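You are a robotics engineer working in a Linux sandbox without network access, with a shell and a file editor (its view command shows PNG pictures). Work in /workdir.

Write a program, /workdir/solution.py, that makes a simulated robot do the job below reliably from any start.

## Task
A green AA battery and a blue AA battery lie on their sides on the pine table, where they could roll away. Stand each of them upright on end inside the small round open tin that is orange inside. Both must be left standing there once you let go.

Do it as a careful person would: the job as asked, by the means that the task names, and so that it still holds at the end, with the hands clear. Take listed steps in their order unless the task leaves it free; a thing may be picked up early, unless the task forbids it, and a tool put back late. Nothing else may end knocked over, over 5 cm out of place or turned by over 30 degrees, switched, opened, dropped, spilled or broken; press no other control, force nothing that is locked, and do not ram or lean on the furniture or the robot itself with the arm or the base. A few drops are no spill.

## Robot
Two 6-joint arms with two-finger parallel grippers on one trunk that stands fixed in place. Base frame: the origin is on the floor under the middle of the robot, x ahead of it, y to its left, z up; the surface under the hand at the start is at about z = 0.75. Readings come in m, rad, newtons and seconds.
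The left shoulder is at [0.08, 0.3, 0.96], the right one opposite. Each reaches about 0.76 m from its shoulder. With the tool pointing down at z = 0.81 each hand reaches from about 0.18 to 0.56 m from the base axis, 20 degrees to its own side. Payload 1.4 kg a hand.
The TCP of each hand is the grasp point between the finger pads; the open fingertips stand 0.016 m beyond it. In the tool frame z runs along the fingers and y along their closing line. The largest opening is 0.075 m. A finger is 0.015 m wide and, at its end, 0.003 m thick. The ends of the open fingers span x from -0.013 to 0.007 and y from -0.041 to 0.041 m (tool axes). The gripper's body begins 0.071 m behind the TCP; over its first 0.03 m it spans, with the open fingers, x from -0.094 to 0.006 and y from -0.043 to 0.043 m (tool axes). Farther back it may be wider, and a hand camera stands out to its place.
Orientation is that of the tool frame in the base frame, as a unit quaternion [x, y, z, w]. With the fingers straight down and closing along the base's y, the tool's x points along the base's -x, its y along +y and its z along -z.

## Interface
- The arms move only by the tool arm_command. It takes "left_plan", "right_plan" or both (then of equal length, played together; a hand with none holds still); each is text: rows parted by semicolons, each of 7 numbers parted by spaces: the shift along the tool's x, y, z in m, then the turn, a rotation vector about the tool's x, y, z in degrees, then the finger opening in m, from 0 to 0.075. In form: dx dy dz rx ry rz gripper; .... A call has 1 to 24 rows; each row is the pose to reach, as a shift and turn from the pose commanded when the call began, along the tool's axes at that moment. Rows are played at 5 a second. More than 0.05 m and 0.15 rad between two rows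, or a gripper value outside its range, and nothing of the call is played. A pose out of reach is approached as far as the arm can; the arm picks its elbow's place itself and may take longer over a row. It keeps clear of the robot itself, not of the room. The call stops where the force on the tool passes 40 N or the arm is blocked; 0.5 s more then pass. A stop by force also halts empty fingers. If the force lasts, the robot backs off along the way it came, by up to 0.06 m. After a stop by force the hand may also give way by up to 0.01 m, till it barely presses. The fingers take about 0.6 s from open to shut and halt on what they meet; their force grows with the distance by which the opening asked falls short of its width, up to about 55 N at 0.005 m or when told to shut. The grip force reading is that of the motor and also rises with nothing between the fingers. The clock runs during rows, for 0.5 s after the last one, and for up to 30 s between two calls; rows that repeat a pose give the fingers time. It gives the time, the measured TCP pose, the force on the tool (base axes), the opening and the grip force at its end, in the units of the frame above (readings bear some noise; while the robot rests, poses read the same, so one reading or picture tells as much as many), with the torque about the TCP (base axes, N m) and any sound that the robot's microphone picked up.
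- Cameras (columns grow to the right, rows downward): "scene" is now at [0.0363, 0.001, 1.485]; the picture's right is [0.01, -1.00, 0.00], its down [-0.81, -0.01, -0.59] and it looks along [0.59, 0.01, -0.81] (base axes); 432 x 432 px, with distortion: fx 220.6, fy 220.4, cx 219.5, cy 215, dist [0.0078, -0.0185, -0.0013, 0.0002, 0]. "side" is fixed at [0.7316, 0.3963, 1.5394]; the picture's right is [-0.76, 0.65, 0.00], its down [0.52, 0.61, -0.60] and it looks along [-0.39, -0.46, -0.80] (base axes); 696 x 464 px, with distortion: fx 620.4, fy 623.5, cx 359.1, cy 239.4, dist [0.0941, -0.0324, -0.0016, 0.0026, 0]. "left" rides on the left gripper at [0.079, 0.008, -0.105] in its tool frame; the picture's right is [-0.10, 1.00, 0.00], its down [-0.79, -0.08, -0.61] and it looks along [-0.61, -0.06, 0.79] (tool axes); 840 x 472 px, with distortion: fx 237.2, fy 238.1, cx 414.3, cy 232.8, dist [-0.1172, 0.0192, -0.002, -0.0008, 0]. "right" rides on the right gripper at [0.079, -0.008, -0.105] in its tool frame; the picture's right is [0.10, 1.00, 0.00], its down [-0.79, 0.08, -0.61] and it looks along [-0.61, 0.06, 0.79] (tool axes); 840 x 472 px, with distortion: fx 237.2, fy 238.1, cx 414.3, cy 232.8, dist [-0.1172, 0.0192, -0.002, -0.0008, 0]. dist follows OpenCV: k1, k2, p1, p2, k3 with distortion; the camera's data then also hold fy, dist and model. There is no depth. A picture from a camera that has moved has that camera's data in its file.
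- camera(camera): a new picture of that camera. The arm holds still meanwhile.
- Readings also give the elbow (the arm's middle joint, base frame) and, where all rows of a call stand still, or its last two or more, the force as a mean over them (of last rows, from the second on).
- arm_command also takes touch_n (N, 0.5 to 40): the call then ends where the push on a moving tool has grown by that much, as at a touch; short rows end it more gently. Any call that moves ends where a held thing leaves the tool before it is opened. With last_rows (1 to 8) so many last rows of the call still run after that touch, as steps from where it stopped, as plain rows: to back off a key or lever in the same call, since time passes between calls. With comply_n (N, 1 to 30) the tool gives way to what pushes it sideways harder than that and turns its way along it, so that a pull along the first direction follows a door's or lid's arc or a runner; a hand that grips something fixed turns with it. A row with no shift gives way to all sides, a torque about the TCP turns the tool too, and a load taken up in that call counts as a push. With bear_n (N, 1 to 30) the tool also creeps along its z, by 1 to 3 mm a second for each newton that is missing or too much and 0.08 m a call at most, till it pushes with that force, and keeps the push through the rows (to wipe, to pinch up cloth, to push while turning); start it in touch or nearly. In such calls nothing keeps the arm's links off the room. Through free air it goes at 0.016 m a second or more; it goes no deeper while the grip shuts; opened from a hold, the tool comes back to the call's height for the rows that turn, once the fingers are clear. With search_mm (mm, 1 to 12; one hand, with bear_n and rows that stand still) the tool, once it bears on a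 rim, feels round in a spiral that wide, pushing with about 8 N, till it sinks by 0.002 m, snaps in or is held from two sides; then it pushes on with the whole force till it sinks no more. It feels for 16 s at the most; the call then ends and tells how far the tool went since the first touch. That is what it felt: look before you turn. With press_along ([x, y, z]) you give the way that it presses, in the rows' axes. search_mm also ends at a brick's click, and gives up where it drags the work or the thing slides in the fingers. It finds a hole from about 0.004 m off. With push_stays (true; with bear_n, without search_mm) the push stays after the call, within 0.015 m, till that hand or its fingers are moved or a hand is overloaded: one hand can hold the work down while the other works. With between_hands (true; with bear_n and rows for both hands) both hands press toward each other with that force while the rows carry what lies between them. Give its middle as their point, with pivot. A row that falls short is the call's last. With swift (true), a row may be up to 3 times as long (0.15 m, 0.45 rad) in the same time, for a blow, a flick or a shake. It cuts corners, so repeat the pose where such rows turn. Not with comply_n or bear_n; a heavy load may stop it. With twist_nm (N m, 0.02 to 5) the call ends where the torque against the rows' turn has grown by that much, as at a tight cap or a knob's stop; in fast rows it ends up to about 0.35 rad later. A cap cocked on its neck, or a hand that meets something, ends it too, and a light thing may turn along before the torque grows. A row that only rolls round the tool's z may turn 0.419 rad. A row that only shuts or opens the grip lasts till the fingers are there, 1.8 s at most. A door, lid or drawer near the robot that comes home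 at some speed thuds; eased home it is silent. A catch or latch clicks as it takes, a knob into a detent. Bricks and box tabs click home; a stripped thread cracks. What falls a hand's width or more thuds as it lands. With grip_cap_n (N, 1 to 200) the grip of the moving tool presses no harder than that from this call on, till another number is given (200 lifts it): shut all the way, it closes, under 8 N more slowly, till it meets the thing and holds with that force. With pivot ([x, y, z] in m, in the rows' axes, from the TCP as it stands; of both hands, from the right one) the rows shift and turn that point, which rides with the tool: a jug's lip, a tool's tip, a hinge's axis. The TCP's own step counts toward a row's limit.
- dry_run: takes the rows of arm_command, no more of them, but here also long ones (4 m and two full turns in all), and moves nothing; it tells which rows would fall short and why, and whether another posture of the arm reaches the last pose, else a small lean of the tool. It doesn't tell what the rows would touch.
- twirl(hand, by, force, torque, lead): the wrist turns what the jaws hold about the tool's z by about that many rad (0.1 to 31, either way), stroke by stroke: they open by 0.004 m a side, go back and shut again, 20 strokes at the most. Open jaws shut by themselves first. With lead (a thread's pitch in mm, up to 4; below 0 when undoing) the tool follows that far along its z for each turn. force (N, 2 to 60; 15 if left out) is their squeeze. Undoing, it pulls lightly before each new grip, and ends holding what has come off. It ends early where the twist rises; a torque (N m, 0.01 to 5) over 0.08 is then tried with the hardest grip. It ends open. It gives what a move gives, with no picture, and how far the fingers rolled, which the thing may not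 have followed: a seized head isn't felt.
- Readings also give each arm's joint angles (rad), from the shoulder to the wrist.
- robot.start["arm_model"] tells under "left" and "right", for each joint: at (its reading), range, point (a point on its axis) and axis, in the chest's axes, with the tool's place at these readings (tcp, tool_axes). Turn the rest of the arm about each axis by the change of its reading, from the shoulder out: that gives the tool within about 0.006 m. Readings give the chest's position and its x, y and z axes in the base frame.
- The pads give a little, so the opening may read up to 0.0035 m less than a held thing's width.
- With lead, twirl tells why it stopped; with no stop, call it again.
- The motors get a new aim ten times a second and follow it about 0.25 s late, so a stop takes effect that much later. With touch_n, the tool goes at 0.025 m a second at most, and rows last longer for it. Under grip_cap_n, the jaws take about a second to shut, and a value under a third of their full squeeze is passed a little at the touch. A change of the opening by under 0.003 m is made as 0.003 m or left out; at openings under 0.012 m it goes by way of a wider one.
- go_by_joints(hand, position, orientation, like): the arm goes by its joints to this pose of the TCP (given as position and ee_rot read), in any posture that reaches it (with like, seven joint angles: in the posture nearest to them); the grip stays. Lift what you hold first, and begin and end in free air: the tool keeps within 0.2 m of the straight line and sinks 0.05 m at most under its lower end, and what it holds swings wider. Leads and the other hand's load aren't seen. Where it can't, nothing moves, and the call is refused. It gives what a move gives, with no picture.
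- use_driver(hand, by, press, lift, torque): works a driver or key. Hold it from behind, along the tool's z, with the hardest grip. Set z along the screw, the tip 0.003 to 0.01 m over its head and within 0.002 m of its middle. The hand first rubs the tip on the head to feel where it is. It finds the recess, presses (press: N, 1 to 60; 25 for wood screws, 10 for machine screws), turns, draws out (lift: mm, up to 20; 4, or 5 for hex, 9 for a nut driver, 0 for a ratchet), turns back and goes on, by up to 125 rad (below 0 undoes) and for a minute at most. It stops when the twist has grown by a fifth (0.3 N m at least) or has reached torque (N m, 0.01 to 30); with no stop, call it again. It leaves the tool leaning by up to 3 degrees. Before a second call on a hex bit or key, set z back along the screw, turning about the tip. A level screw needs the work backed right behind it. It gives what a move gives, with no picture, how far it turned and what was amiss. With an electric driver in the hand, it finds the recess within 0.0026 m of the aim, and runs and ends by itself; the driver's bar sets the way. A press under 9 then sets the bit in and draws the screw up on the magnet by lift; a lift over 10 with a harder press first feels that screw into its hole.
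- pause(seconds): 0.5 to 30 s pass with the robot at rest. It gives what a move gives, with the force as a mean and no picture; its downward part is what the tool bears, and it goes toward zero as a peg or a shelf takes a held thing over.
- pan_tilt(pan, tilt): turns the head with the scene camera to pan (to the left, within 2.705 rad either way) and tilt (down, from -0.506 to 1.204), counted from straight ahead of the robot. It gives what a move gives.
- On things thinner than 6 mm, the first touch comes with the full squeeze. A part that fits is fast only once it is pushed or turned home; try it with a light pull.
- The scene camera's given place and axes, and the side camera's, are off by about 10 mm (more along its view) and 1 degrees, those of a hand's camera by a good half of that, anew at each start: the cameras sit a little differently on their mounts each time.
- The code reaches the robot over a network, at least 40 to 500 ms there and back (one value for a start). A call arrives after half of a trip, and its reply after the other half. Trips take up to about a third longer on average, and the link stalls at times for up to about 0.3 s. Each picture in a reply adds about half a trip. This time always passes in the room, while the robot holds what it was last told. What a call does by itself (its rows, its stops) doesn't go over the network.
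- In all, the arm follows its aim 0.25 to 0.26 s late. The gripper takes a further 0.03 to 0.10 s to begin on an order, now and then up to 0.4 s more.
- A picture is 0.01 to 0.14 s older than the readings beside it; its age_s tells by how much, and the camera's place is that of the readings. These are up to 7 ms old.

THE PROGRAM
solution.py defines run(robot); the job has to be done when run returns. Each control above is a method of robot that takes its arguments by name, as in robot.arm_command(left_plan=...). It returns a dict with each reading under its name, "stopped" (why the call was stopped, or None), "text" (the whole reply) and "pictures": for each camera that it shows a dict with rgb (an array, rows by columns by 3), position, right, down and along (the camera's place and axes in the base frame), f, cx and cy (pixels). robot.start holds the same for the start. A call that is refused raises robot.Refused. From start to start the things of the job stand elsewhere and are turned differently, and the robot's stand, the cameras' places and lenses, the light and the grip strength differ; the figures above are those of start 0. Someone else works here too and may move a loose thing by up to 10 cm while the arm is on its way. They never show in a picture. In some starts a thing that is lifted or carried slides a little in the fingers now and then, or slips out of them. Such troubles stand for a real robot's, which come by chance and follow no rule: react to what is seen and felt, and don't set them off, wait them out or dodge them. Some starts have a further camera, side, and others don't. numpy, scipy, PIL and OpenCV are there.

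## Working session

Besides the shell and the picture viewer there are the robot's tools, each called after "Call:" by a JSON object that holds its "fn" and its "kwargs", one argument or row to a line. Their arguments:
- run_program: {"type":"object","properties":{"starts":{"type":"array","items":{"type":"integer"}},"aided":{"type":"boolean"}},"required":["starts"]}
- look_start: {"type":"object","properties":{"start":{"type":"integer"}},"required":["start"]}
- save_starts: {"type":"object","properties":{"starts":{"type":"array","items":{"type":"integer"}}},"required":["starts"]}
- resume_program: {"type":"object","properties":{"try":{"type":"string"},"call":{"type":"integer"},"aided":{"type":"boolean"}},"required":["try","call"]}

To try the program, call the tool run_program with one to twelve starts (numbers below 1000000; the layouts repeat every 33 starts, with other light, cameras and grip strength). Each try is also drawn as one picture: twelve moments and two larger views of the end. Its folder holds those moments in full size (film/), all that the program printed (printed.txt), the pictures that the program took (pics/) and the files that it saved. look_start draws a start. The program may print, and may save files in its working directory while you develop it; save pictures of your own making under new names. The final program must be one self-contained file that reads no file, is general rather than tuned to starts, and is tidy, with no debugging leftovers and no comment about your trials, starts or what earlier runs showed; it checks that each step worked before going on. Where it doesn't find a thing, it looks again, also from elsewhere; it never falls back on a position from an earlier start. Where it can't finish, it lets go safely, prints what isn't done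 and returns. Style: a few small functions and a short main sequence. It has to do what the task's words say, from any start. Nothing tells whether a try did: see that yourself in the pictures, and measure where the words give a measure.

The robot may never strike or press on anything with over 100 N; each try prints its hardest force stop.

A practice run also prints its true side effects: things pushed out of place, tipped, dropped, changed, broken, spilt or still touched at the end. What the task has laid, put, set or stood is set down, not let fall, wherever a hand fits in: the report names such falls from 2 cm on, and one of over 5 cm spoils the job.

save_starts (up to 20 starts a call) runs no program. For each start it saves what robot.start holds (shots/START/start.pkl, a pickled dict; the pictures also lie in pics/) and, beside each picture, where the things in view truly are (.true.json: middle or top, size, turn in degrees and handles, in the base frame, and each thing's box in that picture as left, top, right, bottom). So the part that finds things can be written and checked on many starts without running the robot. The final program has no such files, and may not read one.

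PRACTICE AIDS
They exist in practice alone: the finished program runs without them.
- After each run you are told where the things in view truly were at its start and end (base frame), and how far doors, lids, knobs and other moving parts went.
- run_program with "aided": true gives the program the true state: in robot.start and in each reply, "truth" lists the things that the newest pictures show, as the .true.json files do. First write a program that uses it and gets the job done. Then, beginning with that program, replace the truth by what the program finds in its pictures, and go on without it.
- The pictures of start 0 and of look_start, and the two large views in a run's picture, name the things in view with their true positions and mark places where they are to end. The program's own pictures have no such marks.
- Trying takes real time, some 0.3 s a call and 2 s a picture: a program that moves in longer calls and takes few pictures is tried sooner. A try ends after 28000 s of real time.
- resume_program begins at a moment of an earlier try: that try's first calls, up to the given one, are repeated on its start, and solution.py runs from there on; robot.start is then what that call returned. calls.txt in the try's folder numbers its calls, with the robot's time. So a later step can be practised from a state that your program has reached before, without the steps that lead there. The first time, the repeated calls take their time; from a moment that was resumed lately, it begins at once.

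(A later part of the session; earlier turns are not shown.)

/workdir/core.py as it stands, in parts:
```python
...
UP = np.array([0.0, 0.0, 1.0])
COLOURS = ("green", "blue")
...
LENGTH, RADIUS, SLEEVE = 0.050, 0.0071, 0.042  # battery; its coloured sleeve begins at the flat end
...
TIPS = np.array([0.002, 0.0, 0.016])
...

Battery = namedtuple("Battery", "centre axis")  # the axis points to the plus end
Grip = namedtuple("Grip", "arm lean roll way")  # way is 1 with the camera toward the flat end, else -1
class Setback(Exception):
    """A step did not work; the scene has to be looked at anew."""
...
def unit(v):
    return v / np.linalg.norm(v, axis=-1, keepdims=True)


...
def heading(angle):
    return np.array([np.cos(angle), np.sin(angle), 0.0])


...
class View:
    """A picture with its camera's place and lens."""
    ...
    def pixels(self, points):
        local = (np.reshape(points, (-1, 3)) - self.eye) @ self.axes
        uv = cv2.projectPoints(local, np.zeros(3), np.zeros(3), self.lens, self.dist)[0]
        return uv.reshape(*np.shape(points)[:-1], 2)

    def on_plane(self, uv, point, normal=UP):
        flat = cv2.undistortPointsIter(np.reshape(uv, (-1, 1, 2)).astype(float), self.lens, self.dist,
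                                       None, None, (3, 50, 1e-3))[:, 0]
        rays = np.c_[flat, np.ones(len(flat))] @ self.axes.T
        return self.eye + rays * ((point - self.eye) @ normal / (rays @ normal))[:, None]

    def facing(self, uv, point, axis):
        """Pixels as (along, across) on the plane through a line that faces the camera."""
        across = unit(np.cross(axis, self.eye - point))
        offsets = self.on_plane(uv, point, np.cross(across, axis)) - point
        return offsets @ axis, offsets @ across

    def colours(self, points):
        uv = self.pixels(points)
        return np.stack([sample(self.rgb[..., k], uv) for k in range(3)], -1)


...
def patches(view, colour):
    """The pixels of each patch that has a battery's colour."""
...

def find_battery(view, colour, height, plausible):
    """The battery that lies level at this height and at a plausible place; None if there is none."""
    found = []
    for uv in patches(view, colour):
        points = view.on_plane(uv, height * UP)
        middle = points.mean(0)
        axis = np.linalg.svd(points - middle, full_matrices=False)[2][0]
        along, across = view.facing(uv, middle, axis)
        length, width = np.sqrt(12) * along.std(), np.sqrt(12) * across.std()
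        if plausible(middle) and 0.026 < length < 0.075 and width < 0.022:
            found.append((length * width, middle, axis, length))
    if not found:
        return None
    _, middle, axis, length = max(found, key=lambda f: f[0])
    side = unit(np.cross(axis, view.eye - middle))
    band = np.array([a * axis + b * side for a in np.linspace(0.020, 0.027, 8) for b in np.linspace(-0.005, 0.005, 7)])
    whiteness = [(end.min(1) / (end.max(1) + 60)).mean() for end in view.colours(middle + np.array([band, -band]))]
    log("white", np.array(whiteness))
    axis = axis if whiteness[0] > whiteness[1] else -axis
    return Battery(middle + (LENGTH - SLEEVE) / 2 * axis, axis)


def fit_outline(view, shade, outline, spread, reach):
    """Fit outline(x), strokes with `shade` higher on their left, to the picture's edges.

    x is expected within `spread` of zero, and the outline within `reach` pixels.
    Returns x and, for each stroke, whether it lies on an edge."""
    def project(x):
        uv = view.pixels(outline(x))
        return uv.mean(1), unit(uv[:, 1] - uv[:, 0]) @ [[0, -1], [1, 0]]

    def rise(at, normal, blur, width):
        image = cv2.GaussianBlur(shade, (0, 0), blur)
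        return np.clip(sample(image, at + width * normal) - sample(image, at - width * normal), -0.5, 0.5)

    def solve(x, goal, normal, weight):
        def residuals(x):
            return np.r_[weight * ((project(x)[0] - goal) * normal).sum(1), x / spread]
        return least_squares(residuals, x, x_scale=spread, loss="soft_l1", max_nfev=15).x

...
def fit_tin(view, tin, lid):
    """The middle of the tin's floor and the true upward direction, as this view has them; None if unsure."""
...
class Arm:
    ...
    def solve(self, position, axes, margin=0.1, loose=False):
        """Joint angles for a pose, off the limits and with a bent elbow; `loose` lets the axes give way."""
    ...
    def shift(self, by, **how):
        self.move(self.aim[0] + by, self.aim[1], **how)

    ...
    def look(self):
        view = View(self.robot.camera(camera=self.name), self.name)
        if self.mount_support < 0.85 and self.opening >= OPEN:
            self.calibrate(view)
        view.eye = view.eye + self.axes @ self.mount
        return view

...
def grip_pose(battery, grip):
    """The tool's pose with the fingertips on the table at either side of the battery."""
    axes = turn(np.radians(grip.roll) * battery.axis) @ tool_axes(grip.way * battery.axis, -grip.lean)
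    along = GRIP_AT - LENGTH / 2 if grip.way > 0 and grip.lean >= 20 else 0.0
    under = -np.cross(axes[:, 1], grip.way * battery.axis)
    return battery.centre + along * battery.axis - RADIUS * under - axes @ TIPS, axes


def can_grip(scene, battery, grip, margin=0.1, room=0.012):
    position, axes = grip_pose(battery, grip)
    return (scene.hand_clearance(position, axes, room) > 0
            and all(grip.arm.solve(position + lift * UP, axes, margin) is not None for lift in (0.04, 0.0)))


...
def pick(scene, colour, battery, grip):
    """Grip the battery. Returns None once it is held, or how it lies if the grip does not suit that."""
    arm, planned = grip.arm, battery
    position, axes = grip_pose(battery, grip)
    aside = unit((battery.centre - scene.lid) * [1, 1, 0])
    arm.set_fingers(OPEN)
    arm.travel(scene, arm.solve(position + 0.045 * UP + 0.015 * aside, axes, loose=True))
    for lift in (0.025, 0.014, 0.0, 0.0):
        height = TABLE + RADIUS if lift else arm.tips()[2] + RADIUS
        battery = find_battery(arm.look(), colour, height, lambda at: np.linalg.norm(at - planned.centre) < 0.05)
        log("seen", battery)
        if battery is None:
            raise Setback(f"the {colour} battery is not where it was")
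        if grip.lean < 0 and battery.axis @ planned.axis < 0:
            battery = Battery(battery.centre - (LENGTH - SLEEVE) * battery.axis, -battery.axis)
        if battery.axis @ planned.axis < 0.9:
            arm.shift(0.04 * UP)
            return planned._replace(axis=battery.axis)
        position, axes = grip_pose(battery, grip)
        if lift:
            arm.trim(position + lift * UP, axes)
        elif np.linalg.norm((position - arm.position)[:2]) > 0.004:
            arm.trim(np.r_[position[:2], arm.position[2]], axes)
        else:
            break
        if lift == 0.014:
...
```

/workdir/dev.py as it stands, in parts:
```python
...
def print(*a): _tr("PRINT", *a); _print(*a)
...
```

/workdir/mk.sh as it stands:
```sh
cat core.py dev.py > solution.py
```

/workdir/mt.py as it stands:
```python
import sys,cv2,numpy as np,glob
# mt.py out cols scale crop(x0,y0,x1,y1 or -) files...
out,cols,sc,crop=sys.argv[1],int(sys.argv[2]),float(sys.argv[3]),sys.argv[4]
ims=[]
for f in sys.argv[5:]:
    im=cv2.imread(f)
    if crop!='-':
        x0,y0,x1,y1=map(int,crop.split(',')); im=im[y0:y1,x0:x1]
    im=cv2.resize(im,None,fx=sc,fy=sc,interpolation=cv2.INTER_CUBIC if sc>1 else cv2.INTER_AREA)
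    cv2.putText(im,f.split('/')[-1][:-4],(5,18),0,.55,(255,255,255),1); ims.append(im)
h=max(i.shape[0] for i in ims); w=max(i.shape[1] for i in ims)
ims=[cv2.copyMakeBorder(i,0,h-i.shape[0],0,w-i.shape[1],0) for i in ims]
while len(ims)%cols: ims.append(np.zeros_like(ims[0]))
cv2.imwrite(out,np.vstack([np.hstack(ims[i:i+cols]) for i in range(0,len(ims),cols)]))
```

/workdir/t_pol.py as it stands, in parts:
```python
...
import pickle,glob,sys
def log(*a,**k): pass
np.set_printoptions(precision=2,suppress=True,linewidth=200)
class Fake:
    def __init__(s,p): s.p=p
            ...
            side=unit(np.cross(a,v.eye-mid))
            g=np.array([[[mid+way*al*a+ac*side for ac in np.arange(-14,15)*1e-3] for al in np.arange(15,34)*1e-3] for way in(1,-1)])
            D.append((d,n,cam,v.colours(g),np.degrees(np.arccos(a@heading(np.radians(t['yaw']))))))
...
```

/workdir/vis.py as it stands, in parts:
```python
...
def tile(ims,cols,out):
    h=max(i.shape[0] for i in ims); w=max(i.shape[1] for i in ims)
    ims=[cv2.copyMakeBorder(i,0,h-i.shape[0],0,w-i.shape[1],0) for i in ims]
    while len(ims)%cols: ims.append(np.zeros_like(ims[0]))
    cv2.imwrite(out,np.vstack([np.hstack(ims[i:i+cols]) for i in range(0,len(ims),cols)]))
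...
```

View /workdir/v/a.png

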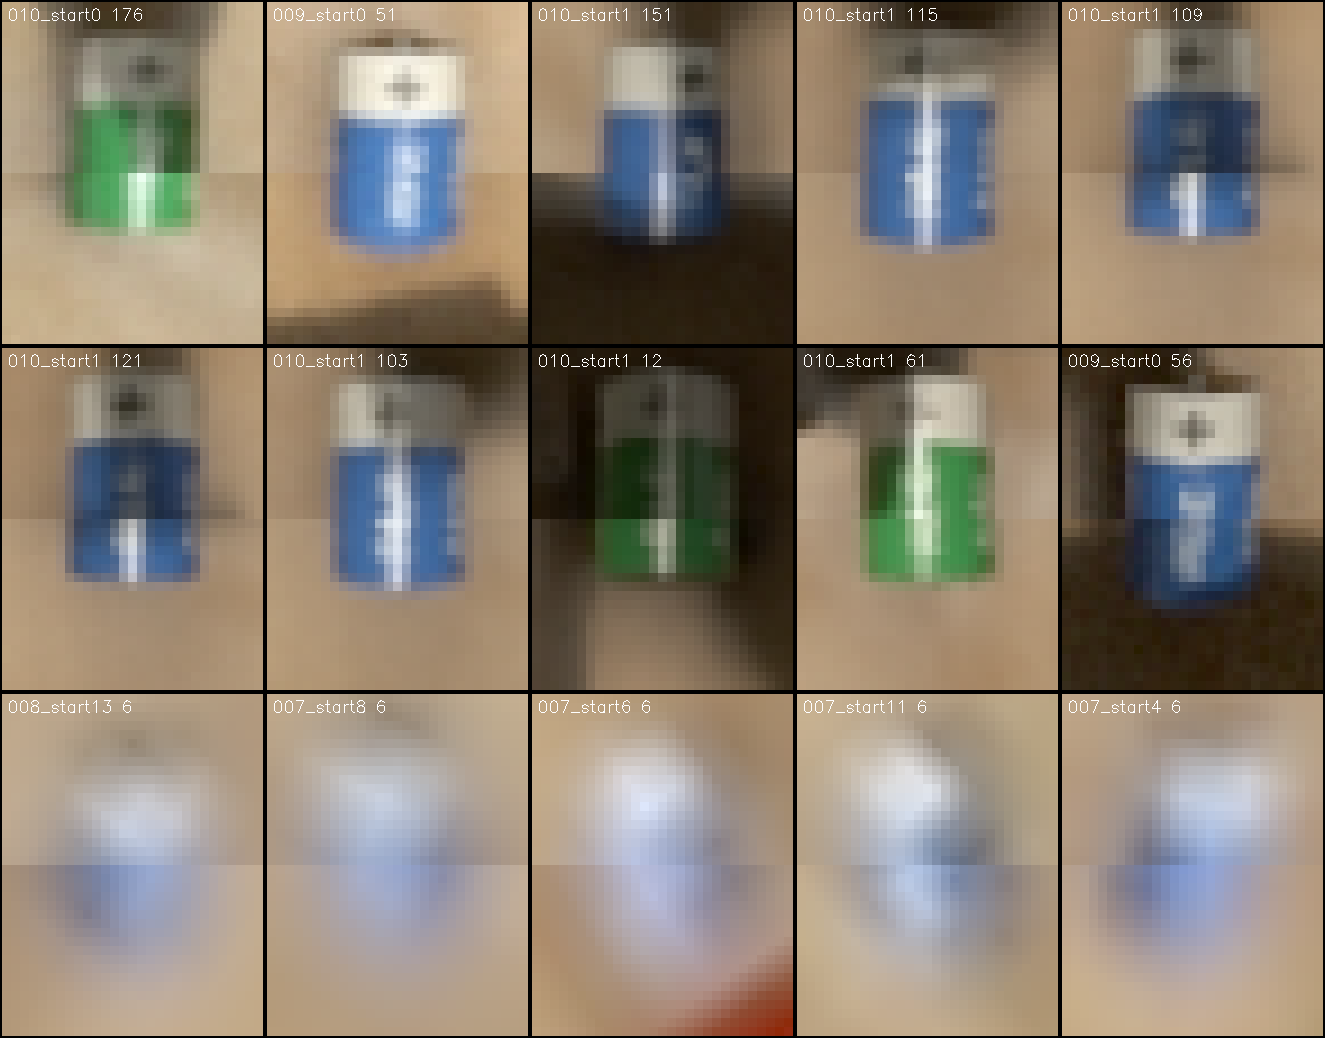

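```bash
cd /workdir && python3 - <<'EOF'
s=open('core.py').read()
s=s.replace("    log(\"white\", np.array(whiteness))\n","    log(\"white\", np.array(whiteness), length)\n")
open('core.py','w').write(s)
t=open('t_pol.py').read()
t=t.replace("def log(*a,**k): pass","def log(*a,**k):\n    global LEN\n    if a[0]=='white': LEN=a[2]")
t=t.replace("for al in np.arange(15,34)*1e-3]","for al in LEN/2+np.arange(-6,13)*1e-3]")
open('t_pol.py','w').write(t)
EOF
python3 t_pol.py; cat > t_pol3.py <<'EOF'
import pickle,numpy as np
np.set_printoptions(precision=2,suppress=True,linewidth=200)
D=pickle.load(open('pol.pkl','rb'))
def ev(name,f):
    o=name.ljust(14)
    for sc in(True,False):
        m=np.array([f(c[0])-f(c[1]) for d,n,cam,c,e in D if (cam=='scene')==sc])
        o+=f" {'scene' if sc else 'hand'} wrong {(m<0).sum()} low {np.sort(m)[:4]} med {np.median(m):.2f}"
    print(o)
for a0,a1 in((5,11),(7,12),(8,13)):
  print(a0-6,a1-7)
  for nm,q in(('ratio',lambda c:c.min(-1)/(c.max(-1)+10)),('b/r',lambda c:c[...,2]/(c[...,0]+10)),('min',lambda c:np.log(c.min(-1)+10)),('mix',lambda c:c.min(-1)/(c.max(-1)+25))):
    ev(nm,lambda c:np.median(q(c[a0:a1,9:20])))
    ev(nm+'-flank',lambda c:np.median(q(c[a0:a1,9:20]))-min(np.median(q(c[a0:a1,1:5])),np.median(q(c[a0:a1,24:28]))))
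EOF
python3 t_pol3.py
```

```text
114
-1 4
ratio          scene wrong 1 low [-0.02  0.    0.    0.01] med 0.13 hand wrong 5 low [-0.2  -0.06 -0.04 -0.02] med 0.18
ratio-flank    scene wrong 7 low [-0.07 -0.04 -0.03 -0.02] med 0.11 hand wrong 0 low [0.03 0.07 0.08 0.09] med 0.22
b/r            scene wrong 6 low [-0.18 -0.05 -0.04 -0.03] med 0.20 hand wrong 6 low [-0.17 -0.16 -0.14 -0.08] med 0.22
b/r-flank      scene wrong 8 low [-0.22 -0.06 -0.05 -0.03] med 0.18 hand wrong 5 low [-0.39 -0.36 -0.21 -0.17] med 0.25
min            scene wrong 0 low [0.01 0.12 0.13 0.14] med 0.48 hand wrong 20 low [-1.14 -1.14 -1.1  -0.79] med 0.27
min-flank      scene wrong 0 low [0.06 0.08 0.08 0.13] med 0.55 hand wrong 5 low [-0.46 -0.35 -0.3  -0.25] med 0.85
mix            scene wrong 1 low [-0.    0.01  0.02  0.03] med 0.13 hand wrong 12 low [-0.22 -0.17 -0.11 -0.09] med 0.16
mix-flank      scene wrong 3 low [-0.05 -0.01 -0.    0.01] med 0.13 hand wrong 1 low [-0.02  0.01  0.05  0.06] med 0.24
1 5
ratio          scene wrong 2 low [-0.01 -0.    0.02  0.02] med 0.16 hand wrong 2 low [-0.28 -0.01  0.03  0.04] med 0.21
ratio-flank    scene wrong 3 low [-0.05 -0.03 -0.02  0.01] med 0.15 hand wrong 0 low [0.07 0.08 0.14 0.14] med 0.26
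b/r            scene wrong 2 low [-0.15 -0.04  0.    0.02] med 0.24 hand wrong 1 low [-0.25  0.04  0.04  0.06] med 0.22
b/r-flank      scene wrong 3 low [-0.19 -0.02 -0.02  0.01] med 0.25 hand wrong 0 low [0.09 0.12 0.14 0.14] med 0.26
min            scene wrong 0 low [0.1  0.18 0.19 0.19] med 0.58 hand wrong 17 low [-1.68 -0.94 -0.92 -0.76] med 0.36
min-flank      scene wrong 0 low [0.05 0.14 0.15 0.16] med 0.64 hand wrong 5 low [-0.39 -0.13 -0.12 -0.1 ] med 0.99
mix            scene wrong 0 low [0.01 0.01 0.03 0.03] med 0.17 hand wrong 6 low [-0.31 -0.05 -0.05 -0.05] med 0.19
mix-flank      scene wrong 2 low [-0.03 -0.01  0.    0.02] med 0.16 hand wrong 0 low [0.01 0.05 0.06 0.13] med 0.27
2 6
ratio          scene wrong 0 low [0.01 0.01 0.01 0.03] med 0.19 hand wrong 2 low [-0.19 -0.04  0.04  0.04] med 0.22
ratio-flank    scene wrong 3 low [-0.02 -0.01 -0.    0.01] med 0.17 hand wrong 0 low [0.07 0.14 0.16 0.16] med 0.27
b/r            scene wrong 2 low [-0.13 -0.02  0.03  0.04] med 0.26 hand wrong 1 low [-0.19  0.03  0.04  0.04] med 0.22
b/r-flank      scene wrong 1 low [-0.17  0.    0.01  0.03] med 0.26 hand wrong 0 low [0.07 0.14 0.16 0.16] med 0.27
min            scene wrong 0 low [0.14 0.16 0.16 0.18] med 0.60 hand wrong 17 low [-1.65 -0.89 -0.88 -0.81] med 0.37
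min-flank      scene wrong 0 low [0.04 0.05 0.16 0.18] med 0.67 hand wrong 5 low [-0.32 -0.17 -0.08 -0.08] med 1.04
mix            scene wrong 0 low [0.02 0.02 0.04 0.04] med 0.19 hand wrong 6 low [-0.25 -0.09 -0.04 -0.04] med 0.20
mix-flank      scene wrong 2 low [-0.   -0.    0.02  0.02] med 0.18 hand wrong 0 low [0.04 0.07 0.1  0.11] med 0.28
```

```bash
cd /workdir && python3 - <<'EOF'
exec(open('t_pol3.py').read().split('for a0,a1')[0])
for a0,a1 in((8,13),(8,12),(8,14)):
  for k in(1,1.1,1.2,1.35):
    q=lambda c:k*np.log(c.min(-1)+5)-np.log(c.max(-1)+5)
    ev(f'{a0-6},{a1-7} k{k}',lambda c:np.median(q(c[a0:a1,9:20]))-min(np.median(q(c[a0:a1,1:5])),np.median(q(c[a0:a1,24:28]))))
EOF
```

```text
2,6 k1         scene wrong 4 low [-0.08 -0.05 -0.04 -0.02] med 0.18 hand wrong 0 low [0.06 0.13 0.16 0.2 ] med 0.35
2,6 k1.1       scene wrong 3 low [-0.05 -0.02 -0.01  0.  ] med 0.24 hand wrong 0 low [0.1  0.13 0.22 0.25] med 0.47
2,6 k1.2       scene wrong 2 low [-0.03 -0.01  0.01  0.03] med 0.30 hand wrong 0 low [0.07 0.23 0.24 0.29] med 0.55
2,6 k1.35      scene wrong 0 low [0.01 0.02 0.02 0.05] med 0.39 hand wrong 0 low [0.03 0.21 0.29 0.34] med 0.67
2,5 k1         scene wrong 8 low [-0.11 -0.06 -0.04 -0.03] med 0.17 hand wrong 0 low [0.02 0.13 0.14 0.15] med 0.35
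2,5 k1.1       scene wrong 3 low [-0.09 -0.03 -0.02  0.01] med 0.22 hand wrong 0 low [0.08 0.09 0.23 0.25] med 0.45
2,5 k1.2       scene wrong 2 low [-0.07 -0.01  0.02  0.02] med 0.29 hand wrong 0 low [0.07 0.16 0.24 0.28] med 0.54
2,5 k1.35      scene wrong 1 low [-0.04  0.02  0.04  0.05] med 0.37 hand wrong 0 low [0.02 0.21 0.27 0.28] med 0.68
2,7 k1         scene wrong 4 low [-0.06 -0.03 -0.02 -0.01] med 0.19 hand wrong 0 low [0.06 0.14 0.16 0.2 ] med 0.36
2,7 k1.1       scene wrong 3 low [-0.04 -0.01 -0.01  0.02] med 0.26 hand wrong 0 low [0.11 0.14 0.23 0.25] med 0.47
2,7 k1.2       scene wrong 3 low [-0.02 -0.01 -0.    0.03] med 0.31 hand wrong 0 low [0.07 0.25 0.25 0.31] med 0.56
2,7 k1.35      scene wrong 0 low [0.   0.02 0.02 0.06] med 0.41 hand wrong 0 low [0.03 0.22 0.3  0.34] med 0.69
```

```bash
cd /workdir && cat > ed.py <<'EOF'
class Ed:
    def __init__(s,f='core.py'): s.f=f; s.s=open(f).read()
    def rep(s,a,b):
        assert s.s.count(a)>=1,a
        s.s=s.s.replace(a,b)
    def between(s,a,b,new):
        i=s.s.index(a); j=s.s.index(b,i) if b else len(s.s); s.s=s.s[:i]+new+s.s[j:]
    def save(s): open(s.f,'w').write(s.s)
EOF
python3 - <<'EOF'
from ed import Ed
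e=Ed()
e.rep('''Battery = namedtuple("Battery", "centre axis")  # the axis points to the plus end''','''Battery = namedtuple("Battery", "centre axis trust", defaults=[0.3])  # the axis points to the plus end, on trust''')
e.between("def find_battery(","def fit_outline(",'''def band_contrast(view, end, outward):
    """How much whiter it is just beyond this end of a sleeve than at either side of that place."""
    side = unit(np.cross(outward, view.eye - end))

    def whiteness(first, last):
        rgb = view.colours(np.array([end + a * outward + b * side for a in np.linspace(0.002, 0.006, 5)
                                     for b in np.linspace(first, last, 7)]))
        return np.median(1.25 * np.log(rgb.min(1) + 5) - np.log(rgb.max(1) + 5))

    return whiteness(-0.005, 0.005) - min(whiteness(0.010, 0.013), whiteness(-0.010, -0.013))


def find_battery(view, colour, height, plausible, earlier=None):
    """The battery that lies level at this height and at a plausible place; None if there is none."""
    found = []
    for uv in patches(view, colour):
        points = view.on_plane(uv, height * UP)
        middle = points.mean(0)
        axis = np.linalg.svd(points - middle, full_matrices=False)[2][0]
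        length, width = np.sqrt(12) * np.std(view.facing(uv, middle, axis), axis=1)
        if plausible(middle) and 0.026 < length < 0.075 and width < 0.022:
            found.append((length * width, middle, axis, length))
    if not found:
        return None
    _, middle, axis, length = max(found, key=lambda f: f[0])
    vote = sum(way * band_contrast(view, middle + way * length / 2 * axis, way * axis) for way in (1, -1))
    log("white", vote, length)
    if earlier:
        vote += earlier.trust * earlier.axis @ axis
    axis = axis if vote > 0 else -axis
    return Battery(middle + (LENGTH - SLEEVE) / 2 * axis, axis, abs(vote))


''')
e.between("        battery = find_battery(arm.look()","        position, axes = grip_pose(battery, grip)\n        if lift:",'''        battery = find_battery(arm.look(), colour, height,
                               lambda at: np.linalg.norm(at - planned.centre) < 0.05, battery)
        log("seen", battery)
        if battery is None:
            raise Setback(f"the {colour} battery is not where it was")
        if battery.axis @ planned.axis < 0.9:
            arm.shift(0.04 * UP)
            return battery._replace(centre=planned.centre)
''')
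e.save()
EOF
sh mk.sh
```

```text
(no output)
```

Call:
{"fn": "run_program", "kwargs": {
  "starts": [0,1,2,3],
  "aided": true
}}

```text
start 0: the program ran to its end; ended at 223 s after 193 calls; force stops 0; side effects: none; picture: runs/011_start0/film.png
truly, at the start (base frame, m): rechargeable aa battery middle [0.468, 0.178, 0.757], turned 43.0 degrees; round pick tin middle [0.624, 0.03, 0.84], turned 0.0 degrees; rechargeable aa battery middle [0.578, -0.149, 0.757], turned 85.0 degrees; lid middle [0.644, 0.03, 0.82], turned 0.0 degrees; eraser middle [0.754, 0.25, 0.756], turned 0.0 degrees; tin of toffees middle [0.644, 0.03, 0.788], turned 0.0 degrees
truly, at the end (base frame, m): rechargeable aa battery middle [0.64, 0.032, 0.858], turned 128.0 degrees; round pick tin middle [0.624, 0.03, 0.84], turned 0.0 degrees; rechargeable aa battery middle [0.61, 0.032, 0.858], turned -168.0 degrees
Setback: stopped (right hand): the held thing left the tool; the commanded pose is now the measured one
Setback: the fingers missed the blue battery
standing: ['blue', 'green']

start 1: the program ran to its end; ended at 73 s after 89 calls; force stops 0; side effects: none; picture: runs/011_start1/film.png
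truly, at the start (base frame, m): rechargeable aa battery middle [0.456, 0.312, 0.757], turned -45.0 degrees; round pick tin middle [0.52, 0.073, 0.84], turned 0.0 degrees; rechargeable aa battery middle [0.515, -0.135, 0.757], turned -97.0 degrees; lid middle [0.54, 0.073, 0.82], turned 0.0 degrees; eraser middle [0.65, 0.293, 0.756], turned 0.0 degrees; tin of toffees middle [0.54, 0.073, 0.788], turned 0.0 degrees; pick tin lid middle [0.7, -0.107, 0.753], turned 0.0 degrees
truly, at the end (base frame, m): rechargeable aa battery middle [0.536, 0.075, 0.858], turned 150.0 degrees; round pick tin middle [0.52, 0.073, 0.84], turned 0.0 degrees; rechargeable aa battery middle [0.499, 0.07, 0.858], turned -164.0 degrees
standing: ['blue', 'green']

start 2: the program ran to its end; ended at 77 s after 94 calls; force stops 0; side effects: none; picture: runs/011_start2/film.png
truly, at the start (base frame, m): rechargeable aa battery middle [0.359, 0.169, 0.757], turned -112.0 degrees; round pick tin middle [0.52, -0.099, 0.84], turned 0.0 degrees; rechargeable aa battery middle [0.309, -0.358, 0.757], turned -29.0 degrees; lid middle [0.54, -0.099, 0.82], turned 0.0 degrees; tin of toffees middle [0.54, -0.099, 0.788], turned 0.0 degrees; pick tin lid middle [0.7, -0.279, 0.753], turned 0.0 degrees; eraser middle [0.65, 0.121, 0.756], turned 0.0 degrees
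truly, at the end (base frame, m): rechargeable aa battery middle [0.536, -0.105, 0.858], turned 124.0 degrees; round pick tin middle [0.52, -0.099, 0.84], turned 0.0 degrees; rechargeable aa battery middle [0.507, -0.096, 0.858], turned -149.0 degrees
standing: ['blue', 'green']

start 3: the program ran to its end; ended at 137 s after 137 calls; force stops 0; side effects: cell is still touched; picture: runs/011_start3/film.png
truly, at the start (base frame, m): rechargeable aa battery middle [0.455, 0.209, 0.757], turned 3.0 degrees; round pick tin middle [0.541, -0.02, 0.84], turned 0.0 degrees; rechargeable aa battery middle [0.537, -0.246, 0.757], turned -153.0 degrees; eraser middle [0.671, 0.2, 0.756], turned 0.0 degrees; lid middle [0.561, -0.02, 0.82], turned 0.0 degrees; tin of toffees middle [0.561, -0.02, 0.788], turned 0.0 degrees; pick tin lid middle [0.721, -0.2, 0.753], turned 0.0 degrees
truly, at the end (base frame, m): rechargeable aa battery middle [0.555, -0.017, 0.858], turned 118.0 degrees; round pick tin middle [0.541, -0.02, 0.84], turned 0.0 degrees; rechargeable aa battery middle [0.141, -0.492, 0.968], turned -75.0 degrees
Setback: the tin is not where it was
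Setback: the blue battery is not in view
Setback: the blue battery is not in view
Setback: the blue battery is not in view
standing: ['green']
```

```bash
cd /workdir && cat > tr.sh <<'EOF'
# tr.sh run pattern before after
grep -E -B$3 -A$4 "$2" runs/$1/trace.txt | sed -E 's/Battery\(centre=array//; s/axis=array//; s/, trust=np.float64//; s/ +/ /g' | cut -c1-165
EOF
sh tr.sh 011_start0 "left the tool;" 14 32; echo; sh tr.sh 011_start3 "tin is not where" 12 1; ls runs/011_start3/*.png
```

```text
 #83 r t97.0 [ 0.5024 -0.1871 0.7776] lag [1. 0. 3.6] [ 0.3 0.1 -0.1] F[-2.2, -2.4, 1.0] w0.0381 
 #84 r t98.1 [ 0.5022 -0.1872 0.7747] lag [ 0.8 -0.1 4.7] [ 0.2 0.1 -0. ] F[-3.0, -2.4, 1.4] w0.0381 
 #85 r t99.2 [ 0.5028 -0.1872 0.7719] lag [ 1.4 -0.1 5.9] [ 0.2 -0. 0. ] F[-2.6, -2.2, 2.2] w0.0381 
 #86 r t100.2 [ 0.5021 -0.1877 0.7675] lag [ 0.7 -0.6 5.5] [ 0.1 0.3 -0. ] F[-8.0, -4.3, 3.0] w0.0381 
 #87 r t101.3 [ 0.5019 -0.187 0.7672] lag [0.5 0.1 9.2] [ 0.1 0.1 -0.2] F[-1.5, -1.3, 2.4] w0.0381 
 #88 r t102.4 [ 0.5024 -0.1872 0.7668] lag [ 1. -0.1 12.8] [-0.1 -0.1 -0.1] F[-2.0, -1.4, 3.8] w0.0378 
 #89 r t103.5 [ 0.5023 -0.1875 0.7672] lag [ 0.9 -0.4 9.2] [-0.1 -0.1 -0.1] F[0.6, 1.0, 2.0] w0.0378 
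 #90 pic right [[0.64, 0.032, 0.858] y103.0 t90] [[0.507, -0.21, 0.757] y99.0 t0]
white -0.58756995 0.0413
seen ([ 0.5021, -0.2056, 0.7607]), ([-0.1213, 0.9926, 0. ])(2.7972459987062064))
 #91 r t105.3 [ 0.506 -0.186 0.7669] lag [4.6 1.1 8.9] [ 0.1 -1.2 -0. ] F[2.2, 0.8, 2.7] w0.0132 
 #92 r t106.8 [ 0.5043 -0.1882 0.8047] lag [-1.7 -2.2 -7.2] [-0.9 0.7 -0.1] F[-0.9, -0.6, -3.4] w0.0129 
travel right 0.96 0.01
 #93 r t108.1 [ 0.5299 -0.175 0.9604] lag [1. 0.7 3.7] [ 0.9 -0.8 -0.5] F[-8.7, -6.4, -1.9] w0.0129 
 #94 r t109.0 [ 0.5286 -0.1758 0.9586] lag [0. 0. 0.] [0. 0. 0.] F[-2.5, -1.4, -1.8] w0.0 stopped (right hand): the held thing left the tool; the commanded pose is n
PRINT Setback: stopped (right hand): the held thing left the tool; the commanded pose is now the measured one
 #95 r t110.1 [ 0.5291 -0.1771 0.9815] lag [ 0.4 -0.5 -8.4] [-0.2 1. -0.2] F[-1.9, -0.9, -1.6] w0.0 
 #96 r t111.8 [ 0.3681 -0.4864 0.9988] lag [ 1.8 -2.2 -1.9] [-0.1 0.3 0.1] F[8.2, -3.0, 2.9] w0.0 
 #97 r t113.4 [ 0.1356 -0.5097 0.9904] lag [ 0.4 -2.9 0.4] [-0.2 0.1 0.4] F[1.8, -2.3, 1.9] w0.0 
 #99 pic scene [[0.64, 0.032, 0.858] y103.0 t90] [[0.552, -0.202, 0.757] y97.0 t22]
scene [0.635 0.025 0.829] [0.6144 0.0244 0.829 ] [1. 0. 0.] 0.91 309
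white -0.05073929 0.0382
battery blue ([ 0.5461, -0.2064, 0.7571]), ([-0.1754, 0.9845, 0. ]), trust=np.float32(0.05073929))
plan right (20, 0, 1) None
 #100 r t116.7 [ 0.1354 -0.5091 0.9898] lag [ 0.2 -2.3 -0.2] [-0.1 0.3 0.1] F[1.3, -2.7, 1.1] w0.0381 
travel right 0.0 0.025
 #101 r t118.3 [ 0.3725 -0.4957 0.9328] lag [0.4 1.9 2. ] [-0.2 -1. -0. ] F[-6.2, 2.8, -1.5] w0.0381 
 #102 r t119.9 [ 0.5387 -0.1995 0.8135] lag [0.7 5.8 4.2] [ 1. -0.5 0.2] F[-11.8, -5.0, 1.0] w0.0381 
 #103 pic right [[0.64, 0.032, 0.858] y103.0 t90] [[0.552, -0.202, 0.757] y97.0 t22]
white -0.95876503 0.0422
seen ([ 0.5511, -0.198 , 0.7571]), ([-0.1042, 0.9946, 0. ])(1.0093731855984804))
 #104 r t121.8 [ 0.5514 -0.186 0.7904] lag [2.6 2.6 5.2] [ 0.9 -1.2 -0. ] F[-9.0, -3.5, 2.0] w0.0381 
 #105 pic right [[0.64, 0.032, 0.858] y103.0 t90] [[0.55, -0.203, 0.757] y99.0 t23]
white -1.1391144 0.0489
seen ([ 0.5653, -0.1864, 0.7571]), ([-0.0976, 0.9952, 0. ])(2.148465155156435))
 #106 r t123.4 [ 0.5628 -0.1804 0.7814] lag [ 1.6 -6.7 8.2] [ 2. -4.3 0.2] F[-2.7, -2.4, -0.1] w0.0381 right hand out of reach, approached as far as the arm can: row
 #107 r t124.5 [ 0.5635 -0.1802 0.7815] lag [ 2.3 -6.5 12.3] [ 2.1 -4.5 0.2] F[-2.4, -1.8, -0.2] w0.0381 
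 #108 r t125.7 [ 0.5619 -0.1801 0.7807] lag [ 0.7 -6.4 15.5] [ 1.6 -4.3 0.4] F[3.5, 1.2, 0.2] w0.0381 
 #109 r t126.8 [ 0.5578 -0.1828 0.7756] lag [-3.4 -9.1 6.4] [ 0.9 -3.1 0.2] F[-3.5, -2.7, -0.6] w0.0381 
 #110 pic right [[0.64, 0.032, 0.858] y103.0 t90] [[0.548, -0.203, 0.757] y96.0 t0]
white 0.16018605 0.0396
seen ([ 0.55 , -0.1986, 0.7684]), ([-0.0879, 0.9961, 0. ])(1.988176115316704))
 #111 r t128.4 [ 0.5613 -0.1792 0.7781] lag [ 9.2 -5. 8.9] [ 2.2 -6. 0.6] F[2.2, 0.7, -3.3] w0.0381 
 #112 pic right [[0.64, 0.032, 0.858] y103.0 t90] [[0.549, -0.203, 0.757] y94.0 t0]
white 0.102719784 0.0391
seen ([ 0.5514, -0.1972, 0.7707]), ([-0.0519, 0.9987, -0. ])(1.8841625804444395))
 #113 r t130.1 [ 0.5578 -0.1791 0.7794] lag [16.4 -2.3 10.2] [ 3.3 -9. 1.9] F[-7.3, -4.4, 1.1] w0.0381 right hand out of reach, approached as far as the arm can: row
 #114 r t131.3 [ 0.5598 -0.18 0.7823] lag [18.4 -3.2 13.1] [ 3. -9.5 2. ] F[0.3, -0.9, -0.1] w0.0 

seen ([ 0.4319, -0.2335, 0.7637]), ([-0.1268, -0.9919, -0. ])(3.15228683256328))
 #121 r t120.0 [ 0.4317 -0.2501 0.7707] lag [ 7.6 -1.5 5.5] [ 0.3 -1.8 -0.3] F[-2.5, 0.7, 1.4] w0.0381 
 #122 r t121.1 [ 0.4297 -0.2504 0.7698] lag [ 5.6 -1.8 4.6] [ 0.1 -1.3 -0.2] F[-1.1, -0.2, 2.2] w0.0129 
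 #123 r t122.5 [ 0.4272 -0.2498 0.8105] lag [-2.5 0.6 -4.3] [ 0.4 0.8 -0.2] F[2.1, -1.1, -1.9] w0.0129 
travel right 0.96 0.01
 #124 r t123.6 [ 0.4278 -0.2497 0.9602] lag [ 0.6 -0.3 0.2] [-0.1 -0.1 0.1] F[-2.4, -0.8, -0.3] w0.0129 
 #125 r t124.9 [ 0.4561 -0.1562 0.9191] lag [ 1.3 -1.3 -2.5] [-0.4 0.5 -0.3] F[6.2, 0.8, 0.6] w0.0129 
 #126 r t126.1 [ 0.4625 -0.0498 0.9545] lag [ 0.4 -0.6 -5.5] [-0.5 1. -0.2] F[4.9, 3.1, -0.2] w0.0129 
 #127 r t127.1 [ 0.4625 -0.0486 0.9382] lag [0.4 0.6 4.2] [ 0. 0. -0.1] F[-0.3, 0.4, 3.3] w0.0129 
 #128 pic right [[0.555, -0.017, 0.858] y118.0 t90] [[0.471, -0.046, 0.915] y-23.0 t93]
held -0.0323 0.0144 0.0011 0.0141
tin [-0.0004 -0.0158 0.0139 0.0186 -0.0624 0.0065 0.0021] 0.3036 0.3
PRINT Setback: the tin is not where it was
 #129 r t128.5 [ 0.4613 -0.05 0.9815] lag [-1.1 -1.4 -8.5] [-0.4 0.9 -0. ] F[-1.6, -1.3, -3.8] w0.0129 
runs/011_start3/d000_mount.png
runs/011_start3/d008_scene.png
runs/011_start3/d054_tin.png
runs/011_start3/d056_tin.png
runs/011_start3/d058_tin.png
runs/011_start3/d071_tin.png
runs/011_start3/d076_scene.png
runs/011_start3/d128_tin.png
runs/011_start3/d133_scene.png
runs/011_start3/d135_scene.png
runs/011_start3/d137_scene.png
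runs/011_start3/film.png
```

```bash
cd /workdir && python3 mt.py v/a.png 2 1 - runs/011_start3/d{054,056,071,128}_tin.png; python3 - <<'EOF'
import pickle,cv2,numpy as np
from vis import tile
L=pickle.load(open('runs/011_start0/log.pkl','rb'))
tile([np.ascontiguousarray(p['rgb'][60:360,260:580,::-1]) for n,c,p,T,st in L if 100<n<120],4,'v/b.png')
EOF
```

```text
(no output)
```

View /workdir/v/a.png

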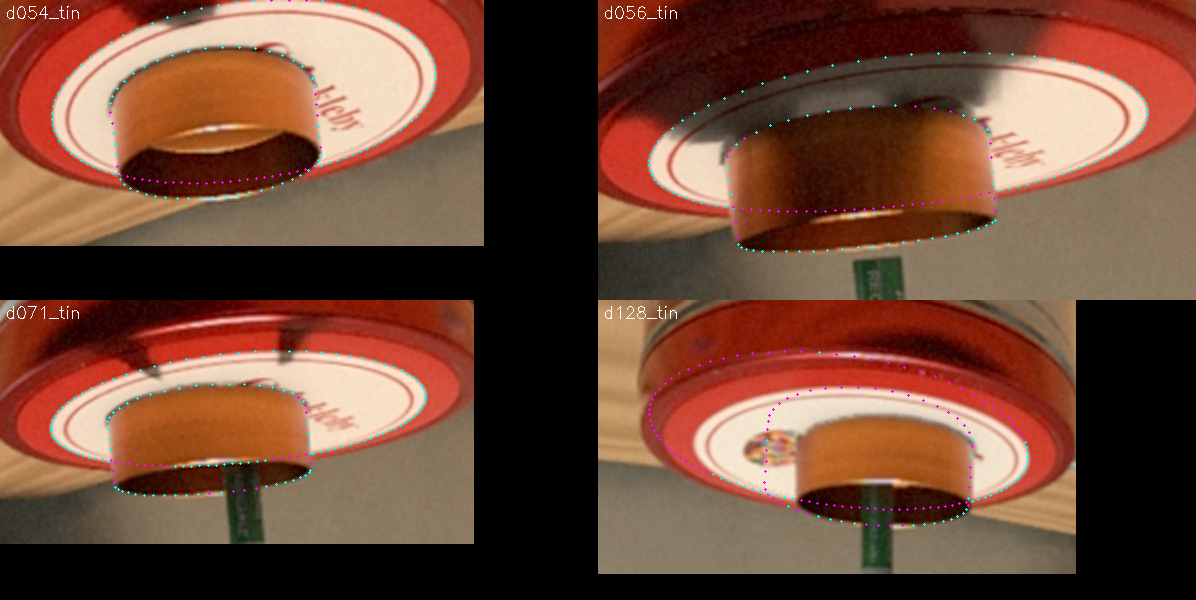

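View /workdir/v/b.png

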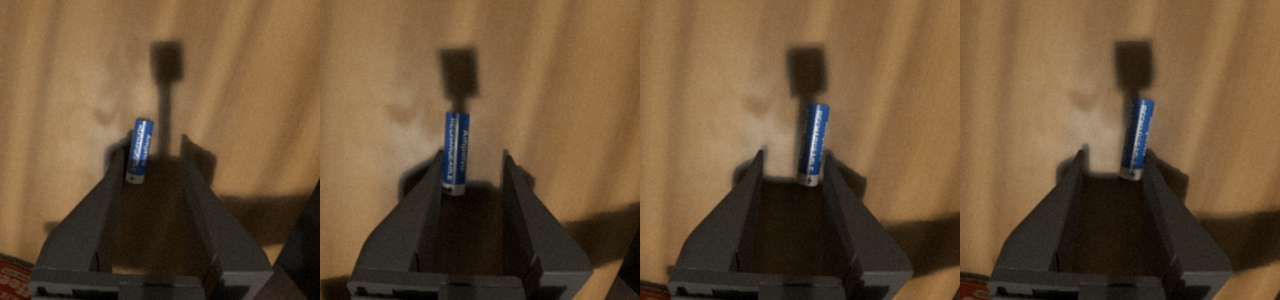

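```bash
cd /workdir && python3 - <<'EOF'
from ed import Ed
e=Ed()
e.rep('def fit_outline(view, shade, outline, spread, reach):','def fit_outline(view, shade, outline, spread, reach, guesses):')
e.rep("    x is expected within `spread` of zero, and the outline within `reach` pixels.","    x is expected within `spread` of zero, and the outline within `reach` pixels of that for one of the guesses.")
e.between("    x = np.zeros(len(spread))\n","    for span, blur in",'''    def best_shift(x):
        at, normal = project(x)
        shifts = np.array(list(itertools.product(range(-reach, reach + 1, 3), repeat=2)))
        scores = rise(at + shifts[:, None], normal, 2, 4).sum(1)
        return scores.max(), x, at + shifts[scores.argmax()], normal

    x = solve(*max(map(best_shift, guesses), key=lambda found: found[0])[1:], 0.4)
''')
e.rep("np.array([0.02, 0.02, 0.02, 0.07, 0.07, 0.006, 0.006]), 50)","np.array([0.02, 0.02, 0.02, 0.07, 0.07, 0.006, 0.006]), 60, guesses)")
e.rep("    pale = view.rgb[..., 2] / (view.rgb[..., 0] + 15)\n","""    pale = view.rgb[..., 2] / (view.rgb[..., 0] + 15)
    guesses = [np.r_[far * heading(towards) + high * UP, 0, 0, 0, 0]
               for far in (-0.022, 0, 0.022) for high in (-0.024, -0.012, 0, 0.012, 0.024)]
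""")
e.rep("np.full(3, 0.005), 20)","np.full(3, 0.005), 21, [np.zeros(3)])")
e.save()
EOF
cat > t_fit.py <<'EOF'
exec(open('core.py').read())
import pickle,glob,sys,time
from vis import tile
np.set_printoptions(precision=1,suppress=True,linewidth=200)
def log(tag,*a,draw=None,**k):
    global LAST; LAST=(a,draw)
rng=np.random.default_rng(0); ims=[]
for d in sorted(glob.glob(f'runs/{sys.argv[1]}/log.pkl')):
    for n,cam,p,T,st in pickle.load(open(d,'rb')):
        if cam=='scene':
            N={t['name']:np.array(t['centre']) for t in T}
            if 'round pick tin' in N: tin=np.r_[N['round pick tin'][:2],.829]
            continue
        pos,ax,w,m=st[cam]
        if pos[2]<.84 or -ax[2,2]>.7: continue
        yaw=[t['yaw'] for t in T if t['name']=='round pick tin']; off=.02*heading(np.radians(yaw[0] if yaw else 0))
        v=View({'pictures':{cam:p}},cam); v.eye=v.eye+ax@m
        R=[];G=[]
        t0=time.time()
        for k in range(3):
            e=rng.uniform(-.025,.025,3)*[1,1,0]
            f=fit_tin(v,tin+e,tin+e+off+rng.uniform(-.005,.005,3)*[1,1,0]); G.append(LAST[0][1:3]); R.append((f[0]-tin)*1e3 if f else np.full(3,np.nan))
        print(d[5:-8],n,f'z{pos[2]:.3f} w{w:.3f}',np.nanmean(R,0) if np.isfinite(R).any() else None,'ptp',np.ptp(R,axis=0),(100*np.min(G,0)).round(),f'{(time.time()-t0)/3:.1f}s')
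EOF
python3 t_fit.py '011*'
```

```text
011_start0 29 z0.938 w0.013 [7.7 0.2 9.9] ptp [0.2 0.1 0. ] [77. 76.] 0.3s
011_start0 31 z0.910 w0.013 [ 7.1 -0.3  9.5] ptp [0.3 0.2 0. ] [84. 65.] 0.3s
011_start0 38 z0.881 w0.013 None ptp [nan nan nan] [23. 10.] 0.3s
011_start0 41 z0.881 w0.030 None ptp [nan nan nan] [38. 12.] 0.3s
011_start0 43 z0.914 w0.030 [ 8.1 -1.4 10.6] ptp [0.1 0.1 0. ] [89. 75.] 0.3s
011_start0 175 z0.942 w0.013 [ 1.9 12.2 16.9] ptp [0.2 0.2 0. ] [86. 76.] 0.3s
011_start0 177 z0.919 w0.013 [-0.2 11.2 15.9] ptp [0.1 0.  0. ] [77. 73.] 0.3s
011_start0 185 z0.891 w0.013 [-0.1  9.4 15.6] ptp [0.7 0.5 0. ] [50. 72.] 0.3s
011_start0 188 z0.891 w0.030 [-3.1  6.7 16. ] ptp [10.1  9.4  1. ] [41. 42.] 0.3s
011_start0 190 z0.928 w0.030 [ 2.4 11.2 17.5] ptp [0.1 0.1 0. ] [84. 83.] 0.3s
011_start1 28 z0.936 w0.013 [ 7.4 -0.4 -0.3] ptp [0.2 0.1 0.1] [80. 76.] 0.3s
011_start1 30 z0.889 w0.013 [ 8.1 -1.3  0.7] ptp [0.6 0.2 0. ] [82. 72.] 0.3s
011_start1 32 z0.900 w0.013 [ 7.  -1.1  0.3] ptp [1.  0.3 0. ] [73. 71.] 0.3s
011_start1 40 z0.866 w0.013 None ptp [nan nan nan] [ 9. 25.] 0.3s
011_start1 43 z0.860 w0.030 None ptp [nan nan nan] [14. 24.] 0.3s
011_start1 45 z0.899 w0.030 [10.  -1.3 -0.3] ptp [0.2 0.1 0. ] [93. 74.] 0.3s
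011_start1 69 z0.939 w0.013 [ 1.4 11.7 15.3] ptp [0.2 0.1 0.1] [91. 77.] 0.3s
011_start1 71 z0.907 w0.013 [ 3.   9.2 15.6] ptp [0.3 0.2 0. ] [91. 75.] 0.3s
011_start1 73 z0.922 w0.013 [ 0.4  8.6 14.6] ptp [0.2 0.3 0.1] [84. 75.] 0.3s
011_start1 75 z0.917 w0.013 [ 0.9  9.4 14.6] ptp [0.1 0.1 0. ] [88. 76.] 0.3s
011_start1 81 z0.883 w0.013 [ 1.3  9.1 14.8] ptp [0.5 0.7 0. ] [55. 71.] 0.3s
011_start1 84 z0.882 w0.030 [ 1.4  9.5 14.9] ptp [0.1 0.2 0. ] [55. 73.] 0.3s
011_start1 86 z0.920 w0.030 [ 1.9 12.3 16.1] ptp [0.3 0.4 0.1] [82. 78.] 0.3s
011_start2 30 z0.939 w0.013 [ 0.3 -3.8  4.3] ptp [0.1 0.  0. ] [82. 75.] 0.3s
011_start2 32 z0.903 w0.013 [ 0.  -4.9  5.2] ptp [0.1 0.1 0. ] [75. 72.] 0.3s
011_start2 34 z0.910 w0.013 [-0.3 -4.9  4.8] ptp [1.5 1.3 0.8] [59. 47.] 0.3s
011_start2 43 z0.877 w0.013 None ptp [nan nan nan] [25. 11.] 0.3s
011_start2 46 z0.873 w0.030 None ptp [nan nan nan] [18. 10.] 0.3s
011_start2 48 z0.911 w0.030 [ 0.4 -6.5  4.5] ptp [0.1 0.1 0. ] [82. 82.] 0.3s
011_start2 73 z0.937 w0.013 [-1.7  8.5  7.4] ptp [0.1 0.2 0. ] [70. 75.] 0.3s
011_start2 75 z0.904 w0.013 [-0.8  5.3  7.9] ptp [0.1 0.2 0. ] [84. 82.] 0.3s
011_start2 77 z0.910 w0.013 [-0.8  5.4  8.4] ptp [0.1 0.1 0. ] [77. 74.] 0.3s
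011_start2 86 z0.877 w0.013 [-7.1 -0.2  9.1] ptp [16.8 15.6  2. ] [38. 35.] 0.3s
011_start2 89 z0.876 w0.030 [-1.4  4.5  8.8] ptp [nan nan nan] [50. 26.] 0.3s
011_start2 91 z0.916 w0.030 [0.4 7.4 9. ] ptp [0.1 0.1 0.1] [80. 82.] 0.3s
011_start3 54 z0.937 w0.013 [ -1.2   3.6 -10.9] ptp [0.  0.1 0. ] [82. 71.] 0.3s
011_start3 56 z0.887 w0.013 [ 5.1  3.9 -7.8] ptp [3.4 2.7 1.4] [46. 47.] 0.3s
011_start3 58 z0.894 w0.013 [ 3.1  5.  -7. ] ptp [0.8 1.  0.5] [61. 48.] 0.3s
011_start3 66 z0.862 w0.013 None ptp [nan nan nan] [41.  9.] 0.3s
011_start3 69 z0.861 w0.030 None ptp [nan nan nan] [46.  7.] 0.3s
011_start3 71 z0.901 w0.030 [ 1.5  3.1 -9.7] ptp [0.2 0.3 0. ] [79. 87.] 0.3s
011_start3 128 z0.938 w0.013 [ 9.1  4.1 14. ] ptp [0.2 0.2 0.1] [84. 78.] 0.3s
```

```bash
cd /workdir && cat > t_rng.py <<'EOF'
exec(open('core.py').read())
import pickle,glob,sys,time
np.set_printoptions(precision=1,suppress=True,linewidth=200)
def log(tag,*a,draw=None,**k):
    global LEN
    if tag=='white': LEN=a[1]
for d in sorted(glob.glob(f'runs/{sys.argv[1]}/log.pkl')):
    o='';prev=-9
    for n,cam,p,T,st in pickle.load(open(d,'rb')):
        if cam=='scene': continue
        pos,ax,w,m=st[cam]
        if pos[2]>.84 or w<.03: continue
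        v=View({'pictures':{cam:p}},cam); v.eye=v.eye+ax@m
        for t in T:
            c=np.array(t['centre'])
            if 'batt' not in t['name'] or np.linalg.norm(c-pos)>.1: continue
            b=[b for b in (find_battery(v,col,.757,lambda at:np.linalg.norm(at-c)<.05) for col in COLOURS) if b]
            if not b: continue
            b=b[0]; mid=b.centre-.004*b.axis; ray=unit(mid-v.eye); th=np.arcsin(abs(ray@b.axis))
            k=(SLEEVE+np.pi/4*RADIUS*np.tan(th))/LEN; q=v.eye+(mid-v.eye)*k
            tips=(pos+ax@TIPS)[2]
            if tips>.78: o+=f'\n{d[5:-8]} {n} th{np.degrees(th):.0f}'
            o+=f' | tips{(tips-.75)*1e3:.0f} tab{(q[2]-.757)*1e3:.0f}'
    print(o,end='')
EOF
python3 t_rng.py '011*'
```

```text
011_start0 12 th7 | tips48 tab3 | tips25 tab4 | tips4 tab4
011_start0 52 th10 | tips46 tab4 | tips30 tab0 | tips5 tab0
011_start0 80 th8 | tips51 tab-0 | tips23 tab-3 | tips4 tab1
011_start0 103 th13 | tips49 tab-4 | tips26 tab19 | tips11 tab1 | tips14 tab1
011_start0 124 th11 | tips48 tab1 | tips24 tab-1 | tips4 tab2 | tips4 tab2
011_start0 158 th8 | tips48 tab-3 | tips24 tab1 | tips3 tab1
011_start1 12 th8 | tips46 tab4 | tips28 tab4 | tips7 tab5
011_start1 54 th7 | tips48 tab8 | tips29 tab8 | tips8 tab7
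011_start2 13 th9 | tips45 tab1 | tips27 tab1 | tips2 tab1
011_start2 57 th2 | tips46 tab6 | tips27 tab5 | tips5 tab6
011_start3 12 th17 | tips48 tab-3 | tips26 tab-0 | tips7 tab-1 | tips7 tab-1
011_start3 39 th2 | tips47 tab8 | tips25 tab9 | tips11 tab9
011_start3 80 th34 | tips45 tab-15
011_start3 82 th36 | tips31 tab-1 | tips1 tab-11
011_start3 108 th1 | tips43 tab5 | tips23 tab4 | tips7 tab3 | tips7 tab2
```

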